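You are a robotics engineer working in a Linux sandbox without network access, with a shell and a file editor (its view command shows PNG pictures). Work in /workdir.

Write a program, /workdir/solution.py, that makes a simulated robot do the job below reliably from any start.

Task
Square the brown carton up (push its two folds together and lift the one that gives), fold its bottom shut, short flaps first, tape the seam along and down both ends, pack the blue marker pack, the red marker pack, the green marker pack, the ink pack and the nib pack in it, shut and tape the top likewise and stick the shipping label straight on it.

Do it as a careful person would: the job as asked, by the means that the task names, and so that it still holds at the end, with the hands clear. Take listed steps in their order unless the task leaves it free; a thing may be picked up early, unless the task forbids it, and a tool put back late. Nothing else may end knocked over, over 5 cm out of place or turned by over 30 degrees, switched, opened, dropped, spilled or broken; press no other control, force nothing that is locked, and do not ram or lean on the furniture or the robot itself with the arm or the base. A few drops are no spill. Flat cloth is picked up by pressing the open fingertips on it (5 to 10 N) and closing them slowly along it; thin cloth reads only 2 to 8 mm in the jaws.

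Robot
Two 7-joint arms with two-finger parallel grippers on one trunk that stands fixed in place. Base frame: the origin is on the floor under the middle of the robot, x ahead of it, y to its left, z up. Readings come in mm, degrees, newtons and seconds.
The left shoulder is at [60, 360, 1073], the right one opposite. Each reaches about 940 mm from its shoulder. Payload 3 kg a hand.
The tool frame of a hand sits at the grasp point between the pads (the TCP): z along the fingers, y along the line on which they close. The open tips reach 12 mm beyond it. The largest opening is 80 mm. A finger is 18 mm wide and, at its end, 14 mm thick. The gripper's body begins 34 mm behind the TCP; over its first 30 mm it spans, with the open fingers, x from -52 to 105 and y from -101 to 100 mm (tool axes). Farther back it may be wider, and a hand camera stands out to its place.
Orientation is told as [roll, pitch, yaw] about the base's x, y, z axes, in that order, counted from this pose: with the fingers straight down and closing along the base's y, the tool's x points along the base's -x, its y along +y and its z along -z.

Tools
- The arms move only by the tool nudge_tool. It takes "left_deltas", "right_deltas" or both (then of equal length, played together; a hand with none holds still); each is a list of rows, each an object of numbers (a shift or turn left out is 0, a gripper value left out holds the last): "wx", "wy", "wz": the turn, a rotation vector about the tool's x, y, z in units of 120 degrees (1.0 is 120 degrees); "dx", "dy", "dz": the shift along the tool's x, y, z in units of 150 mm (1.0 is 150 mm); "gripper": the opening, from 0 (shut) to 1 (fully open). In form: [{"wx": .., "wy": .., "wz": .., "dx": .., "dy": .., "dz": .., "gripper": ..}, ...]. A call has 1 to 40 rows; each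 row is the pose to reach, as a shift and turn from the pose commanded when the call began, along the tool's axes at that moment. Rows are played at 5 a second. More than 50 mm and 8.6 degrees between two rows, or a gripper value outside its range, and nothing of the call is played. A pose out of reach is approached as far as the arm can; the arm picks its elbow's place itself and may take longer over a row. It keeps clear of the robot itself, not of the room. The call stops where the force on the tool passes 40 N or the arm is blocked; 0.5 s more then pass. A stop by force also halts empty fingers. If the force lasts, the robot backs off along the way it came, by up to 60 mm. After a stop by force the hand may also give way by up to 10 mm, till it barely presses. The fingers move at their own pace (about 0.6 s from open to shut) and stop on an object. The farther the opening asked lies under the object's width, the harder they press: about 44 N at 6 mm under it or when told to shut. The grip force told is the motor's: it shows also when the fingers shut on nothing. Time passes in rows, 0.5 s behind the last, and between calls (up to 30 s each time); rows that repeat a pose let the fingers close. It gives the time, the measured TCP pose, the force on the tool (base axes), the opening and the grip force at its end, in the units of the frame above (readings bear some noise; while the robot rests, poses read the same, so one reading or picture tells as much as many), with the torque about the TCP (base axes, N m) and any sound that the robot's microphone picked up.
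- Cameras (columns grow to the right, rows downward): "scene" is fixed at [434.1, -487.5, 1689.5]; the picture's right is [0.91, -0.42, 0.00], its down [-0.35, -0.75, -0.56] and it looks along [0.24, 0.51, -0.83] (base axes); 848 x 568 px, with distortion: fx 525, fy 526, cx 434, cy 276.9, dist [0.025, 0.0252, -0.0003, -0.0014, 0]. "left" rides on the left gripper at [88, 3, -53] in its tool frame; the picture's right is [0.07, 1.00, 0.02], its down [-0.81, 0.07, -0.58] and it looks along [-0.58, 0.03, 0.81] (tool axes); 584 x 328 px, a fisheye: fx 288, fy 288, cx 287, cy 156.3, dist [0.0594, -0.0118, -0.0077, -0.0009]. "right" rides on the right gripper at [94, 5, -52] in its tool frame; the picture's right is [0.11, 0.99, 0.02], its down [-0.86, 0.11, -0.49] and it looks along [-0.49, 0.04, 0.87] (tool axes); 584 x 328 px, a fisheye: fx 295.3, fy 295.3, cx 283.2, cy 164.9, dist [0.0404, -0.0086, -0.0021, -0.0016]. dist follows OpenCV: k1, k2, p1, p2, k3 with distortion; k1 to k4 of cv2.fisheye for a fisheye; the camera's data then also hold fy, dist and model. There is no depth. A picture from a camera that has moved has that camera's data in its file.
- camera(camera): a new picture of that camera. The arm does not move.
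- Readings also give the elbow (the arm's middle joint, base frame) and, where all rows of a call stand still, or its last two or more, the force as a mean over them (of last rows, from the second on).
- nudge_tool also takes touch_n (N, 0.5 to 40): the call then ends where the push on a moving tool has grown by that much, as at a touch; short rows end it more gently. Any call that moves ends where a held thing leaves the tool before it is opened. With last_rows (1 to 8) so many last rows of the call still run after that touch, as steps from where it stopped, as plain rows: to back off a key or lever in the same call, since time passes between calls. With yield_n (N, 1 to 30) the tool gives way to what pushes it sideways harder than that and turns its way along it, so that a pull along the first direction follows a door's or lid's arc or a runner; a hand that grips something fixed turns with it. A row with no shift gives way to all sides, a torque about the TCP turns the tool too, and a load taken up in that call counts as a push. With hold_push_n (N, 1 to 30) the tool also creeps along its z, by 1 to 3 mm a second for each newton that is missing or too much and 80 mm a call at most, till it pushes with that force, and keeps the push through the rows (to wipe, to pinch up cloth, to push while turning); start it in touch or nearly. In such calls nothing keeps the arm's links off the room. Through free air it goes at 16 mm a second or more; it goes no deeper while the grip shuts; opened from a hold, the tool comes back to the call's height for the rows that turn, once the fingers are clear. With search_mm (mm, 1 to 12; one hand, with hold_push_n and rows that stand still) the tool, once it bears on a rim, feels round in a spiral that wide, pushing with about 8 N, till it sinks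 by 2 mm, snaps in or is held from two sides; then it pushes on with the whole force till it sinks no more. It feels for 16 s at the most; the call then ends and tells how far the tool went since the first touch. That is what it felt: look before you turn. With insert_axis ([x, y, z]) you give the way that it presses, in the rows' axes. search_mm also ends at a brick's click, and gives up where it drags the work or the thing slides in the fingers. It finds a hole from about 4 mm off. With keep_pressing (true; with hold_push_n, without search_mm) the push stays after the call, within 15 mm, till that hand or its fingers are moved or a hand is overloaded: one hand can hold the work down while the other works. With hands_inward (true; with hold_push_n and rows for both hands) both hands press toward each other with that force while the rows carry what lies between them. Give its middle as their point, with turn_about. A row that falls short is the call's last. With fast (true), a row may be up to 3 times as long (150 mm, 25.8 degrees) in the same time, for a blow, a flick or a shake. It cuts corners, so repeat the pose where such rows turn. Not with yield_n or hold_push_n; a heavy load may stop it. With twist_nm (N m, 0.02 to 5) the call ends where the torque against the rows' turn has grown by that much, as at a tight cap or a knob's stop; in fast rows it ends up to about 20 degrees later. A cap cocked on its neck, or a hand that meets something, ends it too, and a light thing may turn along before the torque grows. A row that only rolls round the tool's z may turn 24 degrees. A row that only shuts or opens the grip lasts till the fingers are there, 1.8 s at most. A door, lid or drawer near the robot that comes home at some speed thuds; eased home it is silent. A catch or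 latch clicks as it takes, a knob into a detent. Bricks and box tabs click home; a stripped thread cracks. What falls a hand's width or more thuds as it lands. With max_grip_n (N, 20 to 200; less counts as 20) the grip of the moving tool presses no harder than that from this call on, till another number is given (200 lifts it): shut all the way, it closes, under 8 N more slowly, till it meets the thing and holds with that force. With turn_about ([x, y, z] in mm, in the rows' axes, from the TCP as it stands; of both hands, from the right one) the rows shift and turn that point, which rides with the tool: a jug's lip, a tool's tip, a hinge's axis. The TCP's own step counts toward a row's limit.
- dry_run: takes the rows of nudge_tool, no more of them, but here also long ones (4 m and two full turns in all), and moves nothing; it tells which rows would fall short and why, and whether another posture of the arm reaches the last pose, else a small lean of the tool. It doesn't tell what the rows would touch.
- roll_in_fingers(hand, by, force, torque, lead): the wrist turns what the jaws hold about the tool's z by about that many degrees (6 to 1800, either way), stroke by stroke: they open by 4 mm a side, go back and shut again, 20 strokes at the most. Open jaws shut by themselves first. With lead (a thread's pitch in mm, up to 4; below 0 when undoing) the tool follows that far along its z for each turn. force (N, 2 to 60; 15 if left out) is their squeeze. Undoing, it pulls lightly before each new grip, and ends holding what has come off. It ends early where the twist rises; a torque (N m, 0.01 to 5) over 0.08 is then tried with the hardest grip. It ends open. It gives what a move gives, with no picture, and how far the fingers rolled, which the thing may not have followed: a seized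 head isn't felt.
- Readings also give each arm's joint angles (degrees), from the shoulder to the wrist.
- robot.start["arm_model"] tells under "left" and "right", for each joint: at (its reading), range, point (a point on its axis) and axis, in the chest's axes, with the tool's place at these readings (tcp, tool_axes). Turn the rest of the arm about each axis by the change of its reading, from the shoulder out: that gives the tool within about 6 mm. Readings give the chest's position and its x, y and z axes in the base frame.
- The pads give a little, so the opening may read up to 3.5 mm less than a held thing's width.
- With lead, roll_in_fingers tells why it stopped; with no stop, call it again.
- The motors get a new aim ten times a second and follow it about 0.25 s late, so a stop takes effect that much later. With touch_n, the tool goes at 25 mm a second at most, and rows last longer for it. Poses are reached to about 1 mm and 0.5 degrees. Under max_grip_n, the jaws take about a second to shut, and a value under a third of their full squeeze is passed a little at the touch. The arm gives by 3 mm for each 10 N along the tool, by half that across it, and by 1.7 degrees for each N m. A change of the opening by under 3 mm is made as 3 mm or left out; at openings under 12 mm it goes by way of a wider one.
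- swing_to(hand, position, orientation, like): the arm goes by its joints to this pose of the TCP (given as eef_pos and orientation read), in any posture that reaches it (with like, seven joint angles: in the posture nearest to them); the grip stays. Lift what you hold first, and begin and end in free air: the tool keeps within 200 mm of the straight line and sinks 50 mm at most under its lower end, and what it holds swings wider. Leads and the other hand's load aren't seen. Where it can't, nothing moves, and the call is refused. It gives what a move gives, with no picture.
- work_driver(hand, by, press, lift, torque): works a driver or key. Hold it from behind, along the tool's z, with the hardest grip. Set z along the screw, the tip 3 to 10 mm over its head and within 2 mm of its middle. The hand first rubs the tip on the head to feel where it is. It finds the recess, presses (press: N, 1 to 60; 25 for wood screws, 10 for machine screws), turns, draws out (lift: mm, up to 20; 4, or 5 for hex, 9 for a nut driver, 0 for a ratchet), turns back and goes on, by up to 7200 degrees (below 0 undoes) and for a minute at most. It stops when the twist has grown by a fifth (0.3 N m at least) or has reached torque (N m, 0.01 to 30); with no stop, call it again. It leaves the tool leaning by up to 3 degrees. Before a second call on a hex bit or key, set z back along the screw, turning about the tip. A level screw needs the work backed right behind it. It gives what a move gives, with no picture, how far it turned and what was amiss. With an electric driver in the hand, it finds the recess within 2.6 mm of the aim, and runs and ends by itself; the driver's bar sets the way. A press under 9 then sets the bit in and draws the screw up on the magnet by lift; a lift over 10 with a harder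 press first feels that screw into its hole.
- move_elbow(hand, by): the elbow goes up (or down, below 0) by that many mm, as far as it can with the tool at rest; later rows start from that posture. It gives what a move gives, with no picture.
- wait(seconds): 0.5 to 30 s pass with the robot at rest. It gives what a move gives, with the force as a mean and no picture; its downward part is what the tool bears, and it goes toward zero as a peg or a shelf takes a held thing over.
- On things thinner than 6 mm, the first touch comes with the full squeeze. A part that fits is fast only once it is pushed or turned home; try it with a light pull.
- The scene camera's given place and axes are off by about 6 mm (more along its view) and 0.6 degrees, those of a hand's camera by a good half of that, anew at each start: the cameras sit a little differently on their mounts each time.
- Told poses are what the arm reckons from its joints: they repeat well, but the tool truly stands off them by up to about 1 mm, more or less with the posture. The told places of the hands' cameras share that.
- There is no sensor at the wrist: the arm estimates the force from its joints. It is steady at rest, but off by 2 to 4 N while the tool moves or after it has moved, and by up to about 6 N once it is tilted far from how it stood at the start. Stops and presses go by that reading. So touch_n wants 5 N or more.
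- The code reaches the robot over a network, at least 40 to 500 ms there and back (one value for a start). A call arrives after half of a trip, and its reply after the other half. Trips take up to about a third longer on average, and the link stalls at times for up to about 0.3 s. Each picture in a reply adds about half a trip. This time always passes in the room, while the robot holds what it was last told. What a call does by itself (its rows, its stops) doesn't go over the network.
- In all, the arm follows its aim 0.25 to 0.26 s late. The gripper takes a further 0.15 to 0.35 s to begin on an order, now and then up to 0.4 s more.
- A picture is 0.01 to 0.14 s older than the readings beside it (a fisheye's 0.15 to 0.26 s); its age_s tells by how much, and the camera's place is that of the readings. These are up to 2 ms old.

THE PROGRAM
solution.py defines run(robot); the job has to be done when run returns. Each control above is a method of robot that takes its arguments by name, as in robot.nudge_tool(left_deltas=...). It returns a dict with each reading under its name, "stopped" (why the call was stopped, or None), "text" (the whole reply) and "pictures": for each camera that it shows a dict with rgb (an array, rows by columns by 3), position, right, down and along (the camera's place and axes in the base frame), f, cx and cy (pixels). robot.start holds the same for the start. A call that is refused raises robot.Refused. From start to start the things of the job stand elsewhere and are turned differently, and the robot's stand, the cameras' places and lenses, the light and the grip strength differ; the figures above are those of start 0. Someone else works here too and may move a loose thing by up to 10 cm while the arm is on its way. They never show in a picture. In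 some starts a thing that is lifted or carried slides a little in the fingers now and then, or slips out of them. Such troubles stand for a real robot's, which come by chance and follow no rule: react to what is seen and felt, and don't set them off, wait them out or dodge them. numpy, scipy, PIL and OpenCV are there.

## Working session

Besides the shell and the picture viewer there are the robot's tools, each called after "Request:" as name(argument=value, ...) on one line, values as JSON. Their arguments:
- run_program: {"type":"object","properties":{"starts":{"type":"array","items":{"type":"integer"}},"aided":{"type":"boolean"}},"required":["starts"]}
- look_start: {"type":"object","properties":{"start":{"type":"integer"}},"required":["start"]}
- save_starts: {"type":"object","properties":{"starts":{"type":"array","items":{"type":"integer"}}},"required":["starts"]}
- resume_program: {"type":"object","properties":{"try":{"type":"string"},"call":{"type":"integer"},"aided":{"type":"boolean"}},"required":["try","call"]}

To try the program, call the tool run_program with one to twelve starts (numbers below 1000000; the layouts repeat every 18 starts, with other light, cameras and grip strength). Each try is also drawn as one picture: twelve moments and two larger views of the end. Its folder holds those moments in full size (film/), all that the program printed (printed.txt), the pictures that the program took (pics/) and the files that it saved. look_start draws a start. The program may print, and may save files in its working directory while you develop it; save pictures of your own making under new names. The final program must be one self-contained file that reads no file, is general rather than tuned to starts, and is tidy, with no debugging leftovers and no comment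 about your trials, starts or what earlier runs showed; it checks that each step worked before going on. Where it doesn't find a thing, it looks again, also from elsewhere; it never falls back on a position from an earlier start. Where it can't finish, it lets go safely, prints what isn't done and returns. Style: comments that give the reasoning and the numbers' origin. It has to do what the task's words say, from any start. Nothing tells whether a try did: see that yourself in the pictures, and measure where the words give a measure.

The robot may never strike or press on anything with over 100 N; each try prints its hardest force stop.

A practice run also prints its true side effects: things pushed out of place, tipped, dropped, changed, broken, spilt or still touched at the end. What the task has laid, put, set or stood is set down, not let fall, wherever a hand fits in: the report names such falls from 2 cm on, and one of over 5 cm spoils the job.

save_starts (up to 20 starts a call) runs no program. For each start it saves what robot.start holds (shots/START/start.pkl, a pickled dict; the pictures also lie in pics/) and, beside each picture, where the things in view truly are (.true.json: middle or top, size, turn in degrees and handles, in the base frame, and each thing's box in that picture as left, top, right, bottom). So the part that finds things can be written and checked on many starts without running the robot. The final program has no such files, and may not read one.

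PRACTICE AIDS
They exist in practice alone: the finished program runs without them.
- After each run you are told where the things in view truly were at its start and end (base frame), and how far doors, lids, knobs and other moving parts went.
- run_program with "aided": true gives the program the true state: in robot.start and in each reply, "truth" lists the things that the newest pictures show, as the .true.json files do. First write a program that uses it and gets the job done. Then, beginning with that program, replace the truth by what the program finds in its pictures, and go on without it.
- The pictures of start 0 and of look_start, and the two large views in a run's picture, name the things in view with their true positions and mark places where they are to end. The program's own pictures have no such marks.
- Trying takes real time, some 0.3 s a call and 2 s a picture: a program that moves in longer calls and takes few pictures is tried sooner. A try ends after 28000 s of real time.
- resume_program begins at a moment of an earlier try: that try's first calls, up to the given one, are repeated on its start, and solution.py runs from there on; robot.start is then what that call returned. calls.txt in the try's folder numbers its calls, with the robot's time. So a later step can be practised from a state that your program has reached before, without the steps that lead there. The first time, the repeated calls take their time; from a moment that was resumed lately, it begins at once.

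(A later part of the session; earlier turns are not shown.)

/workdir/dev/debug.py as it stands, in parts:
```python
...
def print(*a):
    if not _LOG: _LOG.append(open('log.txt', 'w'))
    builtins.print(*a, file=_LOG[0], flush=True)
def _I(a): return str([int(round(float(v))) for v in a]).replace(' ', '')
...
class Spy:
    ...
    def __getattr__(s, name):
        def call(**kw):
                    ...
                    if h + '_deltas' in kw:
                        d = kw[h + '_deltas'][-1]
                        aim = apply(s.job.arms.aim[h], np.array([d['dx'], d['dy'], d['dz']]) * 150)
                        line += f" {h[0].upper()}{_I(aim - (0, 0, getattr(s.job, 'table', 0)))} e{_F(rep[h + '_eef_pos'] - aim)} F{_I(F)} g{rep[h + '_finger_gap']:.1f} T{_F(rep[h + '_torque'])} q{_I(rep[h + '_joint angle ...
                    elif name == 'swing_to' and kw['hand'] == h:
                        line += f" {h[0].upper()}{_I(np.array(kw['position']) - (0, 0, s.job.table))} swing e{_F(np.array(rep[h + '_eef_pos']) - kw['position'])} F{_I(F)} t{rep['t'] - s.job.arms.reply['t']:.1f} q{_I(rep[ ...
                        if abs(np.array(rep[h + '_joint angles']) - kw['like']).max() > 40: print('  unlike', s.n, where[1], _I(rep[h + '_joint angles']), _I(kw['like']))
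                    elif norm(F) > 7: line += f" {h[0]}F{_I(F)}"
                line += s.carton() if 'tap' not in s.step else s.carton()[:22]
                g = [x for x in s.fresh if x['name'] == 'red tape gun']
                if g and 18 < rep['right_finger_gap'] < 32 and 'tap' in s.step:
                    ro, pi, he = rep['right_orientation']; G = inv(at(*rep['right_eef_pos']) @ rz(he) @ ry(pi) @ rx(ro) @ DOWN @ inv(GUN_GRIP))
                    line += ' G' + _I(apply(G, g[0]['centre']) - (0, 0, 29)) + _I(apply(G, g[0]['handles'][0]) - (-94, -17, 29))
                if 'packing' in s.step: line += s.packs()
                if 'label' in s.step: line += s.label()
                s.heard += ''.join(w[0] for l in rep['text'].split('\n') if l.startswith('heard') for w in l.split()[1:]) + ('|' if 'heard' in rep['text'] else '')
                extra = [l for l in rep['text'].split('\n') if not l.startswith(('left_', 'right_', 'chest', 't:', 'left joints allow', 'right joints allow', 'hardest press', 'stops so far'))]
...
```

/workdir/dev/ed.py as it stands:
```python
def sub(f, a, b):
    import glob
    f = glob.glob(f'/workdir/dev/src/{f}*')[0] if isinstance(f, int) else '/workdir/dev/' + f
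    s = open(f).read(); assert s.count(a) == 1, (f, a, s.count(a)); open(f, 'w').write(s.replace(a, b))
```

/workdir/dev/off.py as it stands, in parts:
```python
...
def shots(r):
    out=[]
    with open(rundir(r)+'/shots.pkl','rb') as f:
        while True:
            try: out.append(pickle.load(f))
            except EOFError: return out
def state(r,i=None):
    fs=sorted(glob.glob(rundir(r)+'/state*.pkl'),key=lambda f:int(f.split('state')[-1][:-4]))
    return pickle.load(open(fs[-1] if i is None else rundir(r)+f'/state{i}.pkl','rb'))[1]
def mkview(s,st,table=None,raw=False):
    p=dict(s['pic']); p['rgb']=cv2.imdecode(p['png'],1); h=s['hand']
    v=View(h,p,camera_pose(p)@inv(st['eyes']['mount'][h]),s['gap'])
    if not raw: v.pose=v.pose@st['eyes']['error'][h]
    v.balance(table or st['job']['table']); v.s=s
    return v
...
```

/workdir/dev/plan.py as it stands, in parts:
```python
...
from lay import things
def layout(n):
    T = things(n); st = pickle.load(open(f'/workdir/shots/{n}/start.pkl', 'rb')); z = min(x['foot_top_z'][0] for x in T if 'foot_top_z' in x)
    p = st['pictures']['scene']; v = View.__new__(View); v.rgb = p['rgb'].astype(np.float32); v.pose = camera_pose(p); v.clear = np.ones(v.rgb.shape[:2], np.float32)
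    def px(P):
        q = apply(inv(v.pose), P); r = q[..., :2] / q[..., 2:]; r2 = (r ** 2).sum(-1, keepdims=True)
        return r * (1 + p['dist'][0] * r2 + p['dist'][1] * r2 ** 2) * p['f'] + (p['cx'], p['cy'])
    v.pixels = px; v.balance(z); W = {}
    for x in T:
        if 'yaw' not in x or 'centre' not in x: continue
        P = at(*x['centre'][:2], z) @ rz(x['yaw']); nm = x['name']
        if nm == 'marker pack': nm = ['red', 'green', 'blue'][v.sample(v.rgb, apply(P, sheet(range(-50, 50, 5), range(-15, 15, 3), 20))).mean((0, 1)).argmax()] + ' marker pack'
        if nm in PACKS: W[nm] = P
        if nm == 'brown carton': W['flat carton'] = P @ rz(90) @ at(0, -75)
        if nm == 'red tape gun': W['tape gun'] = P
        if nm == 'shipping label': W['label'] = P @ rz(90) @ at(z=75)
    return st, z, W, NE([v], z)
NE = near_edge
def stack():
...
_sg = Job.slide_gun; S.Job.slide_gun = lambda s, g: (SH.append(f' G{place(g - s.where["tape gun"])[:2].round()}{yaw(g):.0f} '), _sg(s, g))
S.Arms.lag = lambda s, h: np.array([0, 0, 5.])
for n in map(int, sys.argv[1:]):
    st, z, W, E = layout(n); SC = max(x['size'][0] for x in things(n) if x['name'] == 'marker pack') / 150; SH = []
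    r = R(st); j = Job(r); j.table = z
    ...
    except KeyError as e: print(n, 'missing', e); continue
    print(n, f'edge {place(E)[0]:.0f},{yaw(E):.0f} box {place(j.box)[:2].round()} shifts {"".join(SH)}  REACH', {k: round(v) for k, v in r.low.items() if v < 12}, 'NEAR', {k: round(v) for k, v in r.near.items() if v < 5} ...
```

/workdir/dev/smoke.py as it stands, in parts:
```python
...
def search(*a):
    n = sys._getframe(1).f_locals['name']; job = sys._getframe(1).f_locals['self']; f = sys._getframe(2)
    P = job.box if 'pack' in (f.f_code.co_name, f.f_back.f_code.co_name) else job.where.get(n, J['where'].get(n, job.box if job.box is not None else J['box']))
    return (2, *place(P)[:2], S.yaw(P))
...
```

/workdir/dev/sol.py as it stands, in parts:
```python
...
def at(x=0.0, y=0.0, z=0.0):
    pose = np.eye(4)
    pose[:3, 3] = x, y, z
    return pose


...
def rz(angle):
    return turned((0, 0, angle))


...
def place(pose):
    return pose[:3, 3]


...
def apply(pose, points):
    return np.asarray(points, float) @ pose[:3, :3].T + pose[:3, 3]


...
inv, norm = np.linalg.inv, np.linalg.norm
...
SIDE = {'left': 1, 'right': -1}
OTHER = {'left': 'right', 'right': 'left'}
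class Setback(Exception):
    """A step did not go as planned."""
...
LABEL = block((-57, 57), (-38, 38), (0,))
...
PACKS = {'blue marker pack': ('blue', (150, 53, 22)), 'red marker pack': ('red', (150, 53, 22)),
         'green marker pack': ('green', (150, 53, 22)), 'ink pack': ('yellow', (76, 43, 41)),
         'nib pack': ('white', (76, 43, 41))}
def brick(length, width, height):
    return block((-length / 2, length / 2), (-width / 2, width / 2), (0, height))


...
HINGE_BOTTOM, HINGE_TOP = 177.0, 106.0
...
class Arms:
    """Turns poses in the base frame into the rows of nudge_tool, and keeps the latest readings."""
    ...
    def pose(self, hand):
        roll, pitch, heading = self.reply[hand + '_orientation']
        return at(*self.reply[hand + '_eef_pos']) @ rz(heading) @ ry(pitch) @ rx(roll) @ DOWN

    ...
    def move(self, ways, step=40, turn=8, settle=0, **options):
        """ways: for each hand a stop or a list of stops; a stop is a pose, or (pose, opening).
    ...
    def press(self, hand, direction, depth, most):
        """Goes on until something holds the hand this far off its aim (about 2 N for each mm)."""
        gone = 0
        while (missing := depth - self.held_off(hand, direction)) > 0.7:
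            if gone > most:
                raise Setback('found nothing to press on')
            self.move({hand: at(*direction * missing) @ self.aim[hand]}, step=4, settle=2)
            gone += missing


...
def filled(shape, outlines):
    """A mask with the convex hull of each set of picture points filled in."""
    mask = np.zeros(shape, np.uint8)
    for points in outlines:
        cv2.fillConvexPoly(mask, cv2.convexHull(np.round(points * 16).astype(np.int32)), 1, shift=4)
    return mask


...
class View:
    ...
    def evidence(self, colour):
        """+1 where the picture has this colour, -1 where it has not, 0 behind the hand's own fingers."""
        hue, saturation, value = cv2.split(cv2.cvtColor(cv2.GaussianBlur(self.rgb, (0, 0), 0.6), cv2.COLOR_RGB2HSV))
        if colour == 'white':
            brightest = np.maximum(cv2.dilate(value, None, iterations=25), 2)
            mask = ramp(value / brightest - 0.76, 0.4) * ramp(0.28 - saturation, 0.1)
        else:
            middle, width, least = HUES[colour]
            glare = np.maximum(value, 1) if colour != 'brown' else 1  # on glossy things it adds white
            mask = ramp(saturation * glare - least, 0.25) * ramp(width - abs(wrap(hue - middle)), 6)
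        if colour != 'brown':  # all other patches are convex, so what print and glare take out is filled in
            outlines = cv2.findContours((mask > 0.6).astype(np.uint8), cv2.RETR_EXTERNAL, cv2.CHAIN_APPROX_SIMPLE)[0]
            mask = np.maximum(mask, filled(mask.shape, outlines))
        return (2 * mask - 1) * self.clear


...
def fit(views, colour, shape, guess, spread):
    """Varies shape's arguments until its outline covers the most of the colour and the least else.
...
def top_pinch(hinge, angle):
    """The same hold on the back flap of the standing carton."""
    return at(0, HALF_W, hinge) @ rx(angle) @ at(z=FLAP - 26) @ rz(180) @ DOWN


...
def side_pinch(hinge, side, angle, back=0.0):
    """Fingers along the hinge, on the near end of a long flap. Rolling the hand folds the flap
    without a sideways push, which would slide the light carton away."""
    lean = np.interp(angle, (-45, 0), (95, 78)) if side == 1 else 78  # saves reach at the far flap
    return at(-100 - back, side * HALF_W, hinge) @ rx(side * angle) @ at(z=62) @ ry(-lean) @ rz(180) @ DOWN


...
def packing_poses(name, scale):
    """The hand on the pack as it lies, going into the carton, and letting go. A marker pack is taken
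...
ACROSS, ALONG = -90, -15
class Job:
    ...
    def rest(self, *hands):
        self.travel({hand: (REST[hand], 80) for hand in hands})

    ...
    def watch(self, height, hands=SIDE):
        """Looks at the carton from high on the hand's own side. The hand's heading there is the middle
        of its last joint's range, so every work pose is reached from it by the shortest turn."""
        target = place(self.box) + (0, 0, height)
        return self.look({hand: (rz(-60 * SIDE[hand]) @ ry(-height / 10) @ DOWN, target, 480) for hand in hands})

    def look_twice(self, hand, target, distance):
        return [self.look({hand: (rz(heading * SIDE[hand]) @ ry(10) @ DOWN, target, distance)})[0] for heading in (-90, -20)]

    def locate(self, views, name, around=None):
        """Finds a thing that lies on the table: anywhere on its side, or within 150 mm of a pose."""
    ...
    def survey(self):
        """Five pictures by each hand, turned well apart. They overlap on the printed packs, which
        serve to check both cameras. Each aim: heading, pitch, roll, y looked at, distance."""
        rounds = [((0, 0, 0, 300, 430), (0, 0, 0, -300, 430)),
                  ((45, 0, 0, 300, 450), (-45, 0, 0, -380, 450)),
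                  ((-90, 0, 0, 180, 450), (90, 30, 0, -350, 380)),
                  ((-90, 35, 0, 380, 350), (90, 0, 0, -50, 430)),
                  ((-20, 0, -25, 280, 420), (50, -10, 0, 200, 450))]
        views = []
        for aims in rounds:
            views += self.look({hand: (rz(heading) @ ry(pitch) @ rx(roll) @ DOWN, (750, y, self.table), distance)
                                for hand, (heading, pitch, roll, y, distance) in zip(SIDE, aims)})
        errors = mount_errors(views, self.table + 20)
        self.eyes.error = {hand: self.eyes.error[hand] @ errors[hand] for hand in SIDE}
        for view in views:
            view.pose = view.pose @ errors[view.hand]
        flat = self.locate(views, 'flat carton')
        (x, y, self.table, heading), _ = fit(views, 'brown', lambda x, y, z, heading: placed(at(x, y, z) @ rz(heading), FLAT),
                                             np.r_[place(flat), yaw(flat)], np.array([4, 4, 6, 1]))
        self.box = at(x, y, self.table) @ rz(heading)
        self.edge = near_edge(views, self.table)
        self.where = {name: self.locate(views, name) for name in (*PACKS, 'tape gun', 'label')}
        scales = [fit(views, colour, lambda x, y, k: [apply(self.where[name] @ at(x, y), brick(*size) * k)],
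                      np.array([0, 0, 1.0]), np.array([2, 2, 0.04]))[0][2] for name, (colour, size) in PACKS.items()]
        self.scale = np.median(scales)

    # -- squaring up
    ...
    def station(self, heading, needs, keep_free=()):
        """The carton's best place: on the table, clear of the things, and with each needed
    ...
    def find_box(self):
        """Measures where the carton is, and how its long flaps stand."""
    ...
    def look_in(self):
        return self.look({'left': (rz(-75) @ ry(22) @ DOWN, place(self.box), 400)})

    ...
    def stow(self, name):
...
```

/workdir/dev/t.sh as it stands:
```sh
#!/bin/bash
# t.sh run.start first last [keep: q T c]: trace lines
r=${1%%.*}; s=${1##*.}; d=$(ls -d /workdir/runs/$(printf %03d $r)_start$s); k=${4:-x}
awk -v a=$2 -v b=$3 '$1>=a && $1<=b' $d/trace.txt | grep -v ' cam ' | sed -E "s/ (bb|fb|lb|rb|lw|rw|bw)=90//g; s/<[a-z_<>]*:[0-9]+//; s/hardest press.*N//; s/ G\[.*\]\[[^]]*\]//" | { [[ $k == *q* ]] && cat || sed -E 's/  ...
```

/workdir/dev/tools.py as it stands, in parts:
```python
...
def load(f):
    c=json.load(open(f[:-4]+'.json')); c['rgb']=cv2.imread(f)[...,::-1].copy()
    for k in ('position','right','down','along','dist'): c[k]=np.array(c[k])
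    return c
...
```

View /workdir/tmp/m.png

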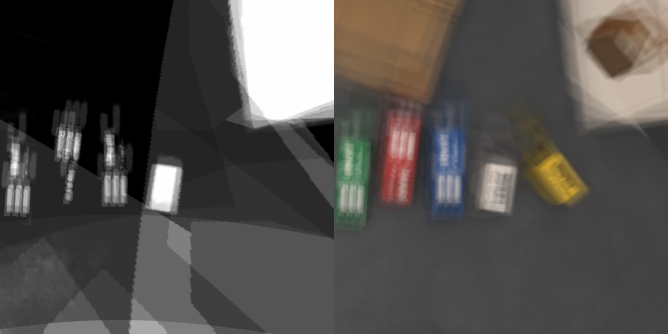

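```bash
cd /workdir/dev && python3 - <<'E'
from ed import sub
sub(30, """        if colour != 'brown':  # all other patches are convex, so what print and glare take out is filled in
            outlines = cv2.findContours((mask > 0.6).astype(np.uint8), cv2.RETR_EXTERNAL, cv2.CHAIN_APPROX_SIMPLE)[0]
            mask = np.maximum(mask, filled(mask.shape, outlines))""",
"""        if colour != 'brown':  # all other things are convex, so what print and glare take out is filled in
            outlines = cv2.findContours((mask > 0.6).astype(np.uint8), cv2.RETR_EXTERNAL, cv2.CHAIN_APPROX_SIMPLE)[0]
            # The floor may be white as well; it shows as a patch over half the picture's height or width.
            things = [points for points in outlines if colour != 'white' or all(np.ptp(points[:, 0], axis=0) < (290, 200))]
            mask = np.maximum(mask, filled(mask.shape, things))""")
sub(50, """        self.where = {name: self.locate(views, name) for name in (*PACKS, 'tape gun', 'label')}
        scales = [fit(views, colour, lambda x, y, k: [apply(self.where[name] @ at(x, y), brick(*size) * k)],
                      np.array([0, 0, 1.0]), np.array([2, 2, 0.04]))[0][2] for name, (colour, size) in PACKS.items()]
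        self.scale = np.median(scales)
""", """        self.scale = np.median([self.measure(views, name) for name in PACKS if name != 'nib pack'])
        self.where = {name: self.locate(views, name) for name in (*PACKS, 'tape gun', 'label')}

    def measure(self, views, name):
        \"\"\"A pack's true size over its nominal one.\"\"\"
        pose, (colour, size) = self.locate(views, name), PACKS[name]
        return fit(views, colour, lambda x, y, scale: [apply(pose @ at(x, y), brick(*size) * scale)],
                   np.array([0, 0, 1.0]), np.array([2, 2, 0.04]))[0][2]
""")
sub(20, "self.move({hand: at(*direction * missing) @ self.aim[hand]}, step=4, settle=2)", "self.move({hand: at(*direction * missing) @ self.aim[hand]}, step=1.4, settle=2)")
E
python3 build.py; cat > x1.py <<'E'
from off import *
import sys
for r in sys.argv[1:]:
    st=state(r); S=[s for s in shots(r)][:10]
    T=[x for s in S for x in s['truth'] if x['name']=='nib pack'][0]; z=T['foot_top_z'][0]; k=T['size'][0]/76
    V=[mkview(s,st,z) for s in S]
    c=search(V,'white',[(brick(76,43,41)*k)[1::2]],z,(430,1080),(-90,700),range(0,180,10))
    l=search(V,'white',[LABEL],z+75,(430,1080),(-680,-150),range(-60,61,6))
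    print(r,round(c[0],2),round(np.hypot(c[1]-T['centre'][0],c[2]-T['centre'][1])),'lab',round(l[0],2))
E
python3 x1.py 90.157 90.151 90.144 90.145 90.146 90.147 84.130 84.137 84.138 & python3 x1.py 90.149 90.152 90.153 90.154 90.158 84.142 84.143 84.135; wait
```

```text
90.149 1.76 4 lab 1.87
90.152 1.74 3 lab 1.81
90.153 1.76 3 lab 1.83
90.154 1.8 5 lab 1.81
90.158 1.75 3 lab 1.81
84.142 1.79 1 lab 1.81
84.143 1.79 1 lab 1.8
84.135 1.79 3 lab 1.83
90.157 1.63 5 lab 1.65
90.151 1.73 2 lab 1.79
90.144 1.77 2 lab 1.88
90.145 1.77 3 lab 1.79
90.146 1.81 2 lab 1.87
90.147 1.85 1 lab 1.84
84.130 1.78 1 lab 1.86
84.137 1.77 4 lab 1.83
84.138 1.81 1 lab 1.87
```

```bash
cd /workdir/dev && ./t.sh 90.154 333 339 q | cut -c1-150; grep -B9 -A14 "SETBACK 12" ../runs/090_start154/log.txt | grep -E "pack:|box" | cut -c1-100; ./t.sh 90.158 378 388 q | cut -c1-150;  grep -B7 -A14 "SETBACK 13" ../runs/090_start158/log.txt | grep -E "pack:|box" | cut -c1-100
```

```text
333 travel:789 L[838,257,259] swing e[-0.3,0.6,-0.9] F[-1,0,-2] t4.2 q[7,45,1,65,-1,63,-93]
334 travel:793 L[838,257,133] e[0.1,0.4,0.3] F[-1,0,1] g79.7 q[6,54,2,69,-1,51,-92]
336 pick:1398 L[847,256,58] e[-0.1,0.4,0.4] F[0,1,0] g70.7 q[6,64,2,62,-2,48,-92]
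337 pick:1399 L[851,255,24] e[-2.2,0.6,17.2] F[2,0,0] g70.7 q[6,67,2,59,-2,48,-92]!! stopped in row 6 (left hand): the force on the tool changed by as
338 let_go:805 L[849,255,41] e[-0.1,-0.1,0.3] F[1,1,2] g78.7 q[6,67,2,59,-2,48,-92]
339 let_go:806 L[843,256,91] e[-0.4,-0.2,-0.4] F[1,1,1] g78.7 q[6,59,2,65,-2,49,-92]
  red marker pack: [765,377,72] m0.99 confirm err [0.1,0.4,1.4,0.3]
  red marker pack: [642,11,81] m0.99 pack err [0.3,2.0,-6.6,1.5]
  box: [673,8,-89] moved [-2,-6,1] [-53,-55] m0.71 err [-1.0,-1.0,2.4,-0.2] bt=-53 ft=-52 lw rb rw  
  green marker pack: [846,228,80] m0.96 find_packs err [0.1,0.4,1.4,-0.3]
  ink pack: [937,301,127] m0.97 find_packs err [-0.6,1.4,0.4,0.5]
  nib pack: [901,445,124] m0.92 find_packs err [-2.2,0.5,0.4,-0.2]
  green marker pack: [846,228,80] m0.98 confirm err [-0.4,-0.4,1.4,-0.3]
  NOTE 337 ['pick:1399', 'shift_pack:1419'] stopped in row 6 (left hand): the force on the tool chan
packing the green marker pack: the arm stopped (stopped in row 6 (left hand): the force on the tool 
  box: [673,7,-89] moved [1,0,0] [-53,-55] m0.71 err [-0.4,-1.0,2.4,-0.3] bt=-53 ft=-52 lw rw  m[1,3
  green marker pack: [811,302,80] m0.97 find_packs err [-0.5,1.2,1.4,0.3]
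  ink pack: [937,301,127] m0.97 find_packs err [-0.6,1.4,0.4,0.6]
  nib pack: [901,445,124] m0.91 find_packs err [-2.4,0.6,0.4,-0.2]
  green marker pack: [812,302,80] m0.97 find_packs err [-0.5,1.4,1.4,0.3]
  ink pack: [938,302,127] m0.95 find_packs err [-0.3,1.6,0.4,0.8]
  nib pack: [901,445,125] m0.92 find_packs err [-2.1,0.8,0.4,0.6]
  green marker pack: [812,301,80] m0.98 confirm err [0.2,0.1,1.4,0.3]
  green marker pack: [711,16,79] m1.0 pack err [5.9,9.8,-6.6,-0.2]
  box: [674,7,-89] moved [0,1,0] [-53,-56] m0.68 err [-0.0,0.0,2.4,-0.1] bt=-53 ft=-52 lw rw  m[2,31
  ink pack: [937,301,126] m0.97 find_packs err [-0.6,1.1,0.4,0.3]
378 travel:789 L[860,406,265] swing e[0.1,0.2,0.5] F[0,-1,0] t4.3 q[-3,44,0,68,1,54,-94]
379 travel:793 L[860,406,145] e[0.1,0.1,-0.2] F[1,1,0] g79.7 q[-4,52,0,72,0,42,-94]
381 pick:1398 L[878,407,72] e[-0.4,-0.1,0.1] F[2,-1,-1] g60.7 q[-4,64,0,60,0,41,-94]
382 pick:1399 L[886,407,38] e[-0.6,-0.4,0.1] F[1,0,1] g60.7 q[-4,72,1,52,-1,42,-94]
383 pick:1400 L[886,407,38] e[-0.1,-0.5,1.0] F[1,1,2] g41.5 q[-4,72,1,52,0,42,-94]!! stopped in row 4 (left hand): the force on the tool passed its li
384 back_off:768 L[886,407,0] e[1.4,0.4,38.1] F[1,0,-1] g42.0 q[-4,72,1,50,-1,43,-94]!! stopped in row 2 (left hand): the force on the tool passed its
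385 let_go:805 L[887,407,38] e[0.2,-0.0,0.0] F[0,0,-1] g49.9 q[-4,72,1,50,-1,43,-94]
386 let_go:806 L[875,406,87] e[-0.2,0.4,-0.3] F[1,-1,0] g49.9 q[-4,62,1,63,-1,41,-94]
387 travel:783 L[875,406,265] e[-1.0,-0.1,0.1] F[2,1,0] g49.9 q[-4,48,2,61,-1,57,-93]
388 travel:789 L[450,400,348] swing e[0.4,-0.3,-0.5] F[2,0,0] t3.6 q[0,-28,-5,145,-3,62,-48]
  green marker pack: [685,-25,86] m0.99 pack err [4.9,13.2,-6.6,1.6]
  box: [646,-31,-83] moved [0,1,0] [-54,-58] m0.72 err [-0.1,0.6,2.4,0.2] bt=-54 ft=-52 lw rb rw  m[
  ink pack: [886,407,90] m0.98 find_packs err [0.1,0.1,0.4,0.5]
  nib pack: [882,298,94] m0.89 find_packs err [-1.2,1.2,0.4,-0.1]
  ink pack: [886,407,89] m0.97 confirm err [-0.2,0.1,0.4,0.4]
  NOTE 383 ['pick:1400', 'shift_pack:1419'] stopped in row 4 (left hand): the force on the tool pass
packing the ink pack: the arm stopped (stopped in row 4 (left hand): the force on the tool passed it
  box: [646,-31,-83] moved [0,0,0] [-54,-58] m0.72 err [-0.0,0.3,2.4,0.3] bt=-54 ft=-52 lw rb rw  m[
  ink pack: [890,407,90] m0.98 find_packs err [-0.1,0.1,0.4,0.4]
  nib pack: [882,298,94] m0.9 find_packs err [-1.1,1.1,0.4,0.1]
  ink pack: [890,407,90] m0.97 confirm err [-0.1,0.2,0.4,-0.1]
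  ink pack: [832,407,90] m0.98 find_packs err [0.3,-0.0,0.4,0.1]
  nib pack: [882,298,94] m0.89 find_packs err [-0.9,1.4,0.4,0.2]
  ink pack: [833,407,90] m0.97 confirm err [0.7,0.1,0.4,0.2]
  ink pack: [613,21,88] m1.0 pack err [1.6,1.3,-27.6,0.8]
  box: [645,-31,-82] moved [0,-1,0] [-54,-57] m0.76 err [0.3,0.6,2.4,0.5] bt=-54 ft=-53 lw rb rw  m[
  nib pack: [881,298,94] m0.9 find_packs err [-1.6,1.5,0.4,-0.0]
```

```bash
cd /workdir/dev && python3 - <<'E'
from ed import sub
sub(50, """        return self.station(ACROSS, needs + [('right', top_pinch(self.hinge, 0)), ('left', side_pinch(self.hinge, 1, 70, 50))])
""", """        needs += [('right', top_pinch(self.hinge, 0)), ('left', side_pinch(self.hinge, 1, 70, 50))]
        if self.hinge == HINGE_TOP:
            needs += [('left', packing_poses(name, self.scale)[2]) for name in PACKS]
        return self.station(ACROSS, needs)
""")
sub(50, """        \"\"\"Looks where they were, and farther round if one is missing. A pack that has moved gets a second look.\"\"\"
        names = [name for name in PACKS if name in self.where]
        for _ in range(3):
            before = np.array([place(self.where[name]) for name in names])
            views = self.look_twice('left', before.mean(0) * (0.92, 1, 1), 360)
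            try:
                self.where.update({name: self.locate(views, name) for name in names})
            except Setback:
                views += self.look_in() + self.look_twice('left', (700, 380, self.table), 500) + self.watch(0)
                self.rest('right')
                self.where.update({name: self.locate(views, name) for name in names})
            if np.allclose(before, [place(self.where[name]) for name in names], atol=60):
                return
""", """        \"\"\"Looks where they were; if one is missing, into the carton and then all round.\"\"\"
        self.find([name for name in PACKS if name in self.where], 'left', 360, self.look_in)
""")
sub(50, """        self.rest('left')
        for _ in range(3):
            before = self.where['tape gun']
            views = self.look_twice('right', place(before) * (0.92, 1, 1), 400)
            try:
                gun = self.locate(views, 'tape gun')
            except Setback:
                gun = self.locate(views + self.look_twice('right', (850, -200, self.table), 500), 'tape gun')
            self.where['tape gun'] = gun
            if norm(place(gun - before)) < 60:
                break
        return gun
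""", """        self.find(['tape gun'], 'right', 400)
        return self.where['tape gun']
""")
sub(50, """    def locate(self, views, name, around=None):
""", """    def find(self, names, hand, distance, *other_looks):
        \"\"\"Looks where these things were, and elsewhere for any that is missing. A thing that has
        moved gets a second look from near by.\"\"\"
        self.rest(OTHER[hand])
        all_round = [lambda x=x, y=y: self.look_twice(hand, (x, y * SIDE[hand], self.table), 480) for x, y in ((680, 380), (850, 200), (620, 80))]
        for _ in range(3):
            before, missing = np.array([place(self.where[name]) for name in names]), set(names)
            for look in (lambda: self.look_twice(hand, before.mean(0) * (0.92, 1, 1), distance), *other_looks, *all_round):
                views = look() if missing else []
                for name in sorted(missing):
                    with contextlib.suppress(Setback):
                        self.where[name] = self.locate(views, name)
                        missing.remove(name)
            if missing:
                raise Setback(f'the {min(missing)} is not to be found')
            if np.allclose(before, [place(self.where[name]) for name in names], atol=60):
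                return

    def locate(self, views, name, around=None):
""")
sub(50, """        self.find_box()
        self.rest('right')
        self.stow(name)""", """        self.find_box()
        self.stow(name)""")
sub(50, "@ arms.aim[hand]}, step=10, touch_n=7)", "@ arms.aim[hand]}, step=3, touch_n=7)")
E
python3 build.py
python3 - <<'E'
import re
s=open('plan.py').read()
a=s.index('def layout(n):'); b=s.index('NE = near_edge')
s=s[:a]+'''import glob, os
def layout(n):
    global SC
    d = [d for d in sorted(glob.glob('/workdir/runs/*_start*')) if int(d.split('start')[-1]) % 18 == n % 18 and os.path.exists(d + '/state1.pkl')][-1]
    j = pickle.load(open(d + '/state1.pkl', 'rb'))[1]['job']; SC = j['scale']
    return pickle.load(open(f'/workdir/shots/{n}/start.pkl', 'rb')), j['table'], dict(j['where'], **{'flat carton': j['box']}), j['edge']
'''+s[b:]
s=s.replace("; SC = max(x['size'][0] for x in things(n) if x['name'] == 'marker pack') / 150","")
s=s.replace("S.Arms.lag = ","_fs = Job.station; S.Job.station = lambda s, *a: (lambda b: (SH.append(' S%.0f,%.0f ' % tuple(place(b)[:2])), b)[1])(_fs(s, *a))\nS.Arms.lag = ")
s=s.replace(" box {place(j.box)[:2].round()} shifts","")
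open('plan.py','w').write(s)
E
time (python3 plan.py 0 1 2 3 4 5 6 7 8 2>&1| grep -E "edge|Error" | cut -c1-250 & python3 plan.py 9 10 11 12 13 14 15 16 17 2>&1| grep -E "edge|Error" | cut -c1-250; wait)
```

```text
0 edge 513,6  S630,20  S670,20  S630,30  S670,20   REACH {'l:pick1405': 10, 'l:pick1406': 10, 'l:pick1408': 11} NEAR {'l:pick1405': 5}
1 edge 523,1  S650,-90  S670,-60  G[0. 0.]7  S650,-10 bgn S670,-70  G[0. 0.]27   REACH {'l:pick1405': 11, 'l:pick1406': 11, 'l:pick1408': 12} NEAR {'l:square_up986': 3}
2 edge 533,3  S640,10  S680,20  S640,20 n S680,20   REACH {'l:pick1405': 10, 'l:pick1406': 10} NEAR {'l:square_up986': -1}
3 edge 551,3  S660,-10  S690,50  G[-40.  45.]26  S650,50 i S680,60  G[ 40. -45.]36   REACH {} NEAR {'l:square_up986': -1, 'l:pick1405': 5}
4 edge 525,-4  S650,-80  S670,-60  S630,-40 in S670,-60   REACH {} NEAR {'l:square_up986': 0, 'l:pick1405': 4}
5 edge 547,-2  S650,-20  S690,20  S650,-10 in S680,20   REACH {'l:pick1405': 9, 'l:pick1406': 9, 'l:pick1408': 11} NEAR {}
6 edge 525,-1  S640,-40  S670,-50  S630,-40 i S670,-50   REACH {'l:travel795<pick': 11, 'l:pick1404': 10, 'l:pick1405': 7, 'l:pick1406': 7, 'l:pick1408': 8} NEAR {'l:pick1405': 5}
7 edge 531,2  S640,-10  S680,30  S640,30 bri S680,30   REACH {} NEAR {'l:square_up986': 0}
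8 edge 549,6  S650,40  S690,50  S650,40 in S690,50   REACH {'r:stand1041': 4, 'r:stand1043': 7} NEAR {}
9 edge 531,-1  S640,-40  S680,-30  G[0. 0.]2  S630,-30 in S680,-40  G[0. 0.]22   REACH {} NEAR {'l:square_up986': 3}
10 edge 575,-2  S670,0  S700,20  G[0. 0.]-8  S670,20 gin S700,20  G[0. 0.]2   REACH {'r:stand1041': 8, 'r:stand1043': 11, 'l:pick1405': 11, 'l:pick1406': 11} NEAR {'l:square_up986': -3, 'l:pick1405': 4}
11 edge 527,4  S640,20  S680,20  S640,20 g S680,20   REACH {} NEAR {'l:square_up986': -3}
12 edge 525,2  S630,30  S680,30  S630,40 n S670,30   REACH {} NEAR {}
13 edge 539,1  S640,10  S680,20  G[-40.  30.]41  S640,40 bni S680,30  G[ 40. -30.]41   REACH {'l:pick1405': 10, 'l:pick1406': 10} NEAR {'l:pick1405': 4}
14 edge 525,-1  S640,-30  S670,-30  S630,-30 in S670,-30   REACH {} NEAR {}
15 edge 515,-7  S640,-110  S650,-90  S620,-80 in S650,-100   REACH {} NEAR {}
16 edge 531,-1  S640,-30  S680,-30  S640,-20 in S680,-30   REACH {'l:pick1405': 11, 'l:pick1406': 11} NEAR {}
17 edge 517,-7  S640,-100  S650,-90  S630,-40 in S650,-90   REACH {} NEAR {'l:square_up986': -1, 'l:pick1405': 3, 'l:pick1406': 5}
real	2m8.381s
user	4m11.065s
sys	0m0.088s
```

```bash
cd /workdir/dev && sed -n '150,170p' ../runs/084_start135/trace.txt | cut -c1-110; cat > x.py <<'E'

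_work = Job.work
def work(self):
    self.arms.reply = self.arms.robot.start
    self.arms.aim = {h: self.arms.pose(h) for h in SIDE}
    self.gun_home = at(739, -281, self.table) @ rz(22)
    _work(self)
Job.work = work
_c = Spy.carton
def carton(s):
    return ''.join(f" gun{_I(x['centre'])},{x['yaw']:.0f},{x.get('tilt')}" for x in s.fresh if x['name'] == 'red tape gun')[:40].replace('gun', 'g')
Spy.carton = carton
E
sed -i "s/s.carton()\[:22\]/s.carton()[:30]/" debug.py
python3 build.py from=84.135:6 last=7 x=x.py stop=1
```

```text
150 let_go:793<slide_gun:1095 R[688,-300,97] e[-0.2,0.1,-0.1] F[0,-1,0] g55.8 T[0.0,0.0,0.1] q[15,30,-9,115,8,
151 travel:770<find_gun:1100 R[688,-300,324] e[-0.4,-0.3,0.7] F[0,-1,-1] g55.8 T[0.1,-0.1,0.2] q[16,10,-12,107
152 travel:776<find_gun:1100 R[655,-300,324] swing e[0.3,0.2,-0.0] F[0,0,0] t1.1 q[17,4,-11,114,0,53,4] c=[659
153 travel:780<find_gun:1100 L[450,400,329] e[0.0,-0.4,-0.2] F[1,3,0] g79.9 T[-0.3,-0.1,-0.1] q[0,-28,-6,145,-
154 find_gun:1101<take_gun:1111 cam right
155 grip_gun:1085<take_gun:1112 R[694,-299,81] e[-0.4,0.5,0.2] F[-1,1,1] g55.8 T[-0.0,-0.1,0.1] q[13,32,-7,114
156 grip_gun:1086<take_gun:1112 R[694,-299,31] e[-0.1,0.4,0.1] F[-1,0,0] g55.8 T[-0.0,0.0,0.2] q[12,39,-6,112,
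157 grip_gun:1087<take_gun:1112 R[694,-299,31] e[-0.2,0.4,-0.0] F[0,-1,0] g22.1 T[0.1,0.2,0.1] q[12,39,-6,112,
158 take_gun:1113<tape_seam:1197 R[580,-302,272] e[0.1,-0.0,0.5] F[0,-1,-5] g22.1 T[0.0,0.2,-0.0] q[10,30,-6,8
159 carry_gun:1118<tape:1143 R[804,-230,314] e[-141.5,-18.5,19.3] F[-2,2,0] g0.0 T[-0.1,0.2,-0.1] q[3,12,-11,1
160 let_go:792<back_off:756 L[450,400,329] e[0.3,-0.5,0.3] F[-1,1,1] g79.9 T[-0.1,-0.1,-0.1] q[0,-28,-6,145,-3
161 let_go:793<back_off:756 L[450,400,379] e[0.3,-0.4,-0.1] F[0,2,0] g79.9 T[-0.1,-0.1,-0.1] q[0,-30,-5,140,-3
162 travel:776<rest:783 L[450,400,329] swing e[0.4,-0.4,-0.5] F[0,0,3] t1.0 q[0,-28,-6,145,-3,62,-48] c=[659,-
163 travel:780<rest:783 L[450,400,329] e[0.5,-0.5,0.0] F[0,0,3] g79.9 T[-0.1,0.1,0.1] q[0,-28,-6,145,-3,62,-48
164 let_go:792<back_off:756 R[662,-249,334] e[-0.0,-0.2,-0.4] F[-2,2,0] g7.9 T[-0.1,0.2,0.0] q[3,12,-11,119,91
165 let_go:793<back_off:756 R[649,-296,341] e[0.0,0.4,-0.1] F[-2,1,0] g7.9 T[0.0,0.3,-0.1] q[-1,11,-13,120,87,
166 travel:770<rest:783 R[649,-296,356] e[0.1,0.0,0.0] F[-2,2,0] g7.9 T[-0.2,0.3,-0.1] q[0,10,-13,120,87,85,51
167 travel:776<rest:783 R[450,-400,329] swing e[-0.3,0.6,0.1] F[-1,1,0] t3.2 q[0,-28,-6,145,-3,63,-48] c=[659,
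168 travel:780<rest:783 R[450,-400,329] e[-0.2,0.2,-0.1] F[0,-1,0] g79.5 T[0.1,0.1,0.1] q[0,-28,-5,145,-3,62,-
169 travel:776<look:799 R[569,-258,470] swing e[-0.1,0.5,0.2] F[-3,0,0] t1.6 q[11,-14,-4,116,14,68,-56] c=[659
170 travel:776<look:799 L[554,222,464] swing e[-0.5,0.8,-0.3] F[1,1,2] t2.3 q[13,-16,-2,119,14,66,-53] c=[659,
resume 084_start135 call 134
```

Request:
resume_program(try="084_start135", call=168, aided=true)

```text
start 135: the program ran to its end; ended at 364 s after 33 calls; force stops 0; side effects: order gun on the floor; picture: runs/091_start135/film.png
truly, at the start (base frame, mm): brown carton middle [740.0, 90.0, 752.0], turned -98.0 degrees; marker pack middle [784.0, 337.0, 761.0], turned 95.0 degrees; brown carton inside top [696.0, 96.0, 828.0], turned -98.0 degrees; marker pack middle [607.0, 333.0, 761.0], turned 88.0 degrees; marker pack middle [702.0, 336.0, 761.0], turned -83.0 degrees; ink pack middle [881.0, 258.0, 770.0], turned -89.0 degrees; nib pack middle [921.0, 356.0, 770.0], turned -112.0 degrees; shipping label middle [777.0, -445.0, 825.0], turned -103.0 degrees; brown carton right bottom flap middle [631.0, -82.0, 754.0], turned to -0.0 degrees (shut 90.0, open 0.0); brown carton back bottom flap middle [632.0, -46.0, 761.0], turned to 0.0 degrees (shut 90.0, open 0.0); brown carton back wall middle [720.0, -58.0, 761.0], turned to 178.0 degrees (shut 90.0, open 0.0); red tape gun middle [739.0, -280.0, 779.0], turned 22.0 degrees; brown carton left bottom flap middle [660.0, 136.0, 758.0], turned to 0.0 degrees (shut 90.0, open 0.0); brown carton front bottom flap middle [652.0, 102.0, 752.0], turned to 0.0 degrees (shut 90.0, open 0.0); brown carton back top flap middle [808.0, -70.0, 761.0], turned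 to 0.0 degrees (shut 90.0, open 0.0); brown carton left wall middle [745.0, 125.0, 758.0], turned to 2.0 degrees (shut 90.0, open 0.0)
truly, at the end (base frame, mm): brown carton middle [659.0, -91.0, 876.0], turned -15.0 degrees; marker pack middle [784.0, 337.0, 761.0], turned 95.0 degrees; marker pack middle [607.0, 333.0, 761.0], turned 88.0 degrees; marker pack middle [702.0, 336.0, 761.0], turned -83.0 degrees; ink pack middle [881.0, 258.0, 770.0], turned -89.0 degrees; nib pack middle [921.0, 356.0, 770.0], turned -112.0 degrees; shipping label middle [777.0, -445.0, 825.0], turned -103.0 degrees; brown carton front bottom flap middle [666.0, -66.0, 956.0], turned to 41.0 degrees (shut 90.0, open 0.0); brown carton left bottom flap middle [609.0, 2.0, 925.0], turned to 86.8 degrees (shut 90.0, open 0.0); brown carton back bottom flap middle [696.0, 37.0, 959.0], turned to 32.6 degrees (shut 90.0, open 0.0); brown carton left wall middle [572.0, 13.0, 876.0], turned to 89.2 degrees (shut 90.0, open 0.0); brown carton right bottom flap middle [751.0, -36.0, 926.0], turned to 86.0 degrees (shut 90.0, open 0.0); brown carton back wall middle [701.0, 57.0, 876.0], turned to 90.8 degrees (shut 90.0, open 0.0); brown carton front top flap middle [659.0, -90.0, 788.0], turned to 0.7 degrees (shut 90.0, open 0.0); brown carton left top flap middle [572.0, 13.0, 792.0], turned to 0.0 degrees (shut 90.0, open 0.0); brown carton back top flap middle [701.0, 56.0, 788.0], turned to 1.3 degrees (shut 90.0, open 0.0)
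truly, parts that move: brown carton right bottom flap turns from 90 (shut) to 0 (open) degrees: -0 at the start, -0 to 86 on the way, 86 at the end; brown carton back bottom flap turns from 90 (shut) to 0 (open) degrees: 0 at the start, 0 to 32.6 on the way, 32.6 at the end; brown carton back wall turns from 90 (shut) to 0 (open) degrees: 178 at the start, 90.8 to 178 on the way, 90.8 at the end; brown carton left bottom flap turns from 90 (shut) to 0 (open) degrees: 0 at the start, 0 to 86.8 on the way, 86.8 at the end; brown carton front bottom flap turns from 90 (shut) to 0 (open) degrees: 0 at the start, 0 to 41 on the way, 41 at the end; brown carton back top flap turns from 90 (shut) to 0 (open) degrees: 0 at the start, 0 to 1.3 on the way, 1.3 at the end; brown carton left wall turns from 90 (shut) to 0 (open) degrees: 2 at the start, 2 to 89.2 on the way, 89.2 at the end; brown carton right wall turns from 90 (shut) to 0 (open) degrees: 89.2 at the start, 89.2 to 89.2 on the way, 89.2 at the end
```

```bash
cd /workdir/dev && cut -c1-170 ../runs/091_start135/log.txt; sed -E 's/ T\[[^]]*\]//' ../runs/091_start135/trace.txt | grep -v " cam " | tail -16 | cut -c1-230
```

```text
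== 6 taping the bottom call=134 t=319 real=0
  box: [681,-17,-16] moved [0,3,-1] [43,35] m0.93 err [1.1,-0.1,-0.2,-0.7]  
SETBACK 6 167 the tape gun is not to be found
FAILED 167 SystemError() 
145 travel:785<look:814 R[700,-348,324] e[-0.2,-0.1,0.0] F[-2,-1,-1] g79.9 q[9,16,-6,97,-9,68,-83]
146 travel:791<look:814 R[623,-323,324] swing e[-0.4,0.3,0.2] F[0,-1,-1] t2.6 q[13,8,-9,106,-2,76,-15]
147 travel:795<look:814 R[623,-323,306] e[-0.2,0.4,0.7] F[0,-1,0] g79.9 q[13,9,-9,107,-2,74,-15]
149 travel:785<look:814 R[623,-323,324] e[-0.1,0.5,0.1] F[0,0,-2] g79.9 q[13,8,-9,106,-2,76,-15]
150 travel:791<look:814 R[704,-477,382] swing e[-0.5,-0.3,0.9] F[-1,-1,1] t2.9 q[-4,16,-4,88,-9,74,-95]
151 travel:795<look:814 R[704,-477,382] e[-0.5,-0.1,0.8] F[-1,-1,1] g79.9 q[-4,16,-4,88,-9,74,-95]
153 travel:791<look:814 R[597,-435,382] swing e[-0.1,0.3,0.4] F[1,-2,0] t3.3 q[0,3,-6,104,-4,82,-26]
154 travel:795<look:814 R[597,-435,382] e[-0.1,0.3,0.4] F[1,-2,0] g79.9 q[0,3,-6,104,-4,82,-26]
156 travel:791<look:814 R[792,-303,382] swing e[0.1,0.2,-0.1] F[-1,-1,0] t2.8 q[8,39,-1,52,-9,90,-83]
157 travel:795<look:814 R[792,-303,382] e[0.1,0.5,-0.2] F[-2,-2,-1] g79.9 q[8,40,-1,52,-9,90,-83]
159 travel:791<look:814 R[750,-258,382] swing e[0.2,0.4,0.3] F[1,-1,0] t2.6 q[11,39,-3,50,0,100,-12]
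160 travel:795<look:814 R[750,-258,382] e[0.2,0.3,0.3] F[1,-1,0] g79.9 q[11,39,-3,50,0,101,-12]
162 travel:791<look:814 R[644,-177,382] swing e[0.0,-0.6,0.3] F[-1,-2,-1] t2.6 q[17,11,4,94,-10,78,-67]
163 travel:795<look:814 R[644,-177,382] e[0.2,-0.5,0.2] F[0,-2,-1] g79.9 q[17,11,4,94,-10,78,-67]
165 travel:791<look:814 R[537,-135,382] swing e[0.2,0.2,0.1] F[-1,0,0] t2.7 q[21,1,4,107,1,83,5]
166 travel:795<look:814 R[537,-135,382] e[0.4,0.1,-0.2] F[-1,0,0] g79.9 q[21,1,4,107,1,83,5]
```

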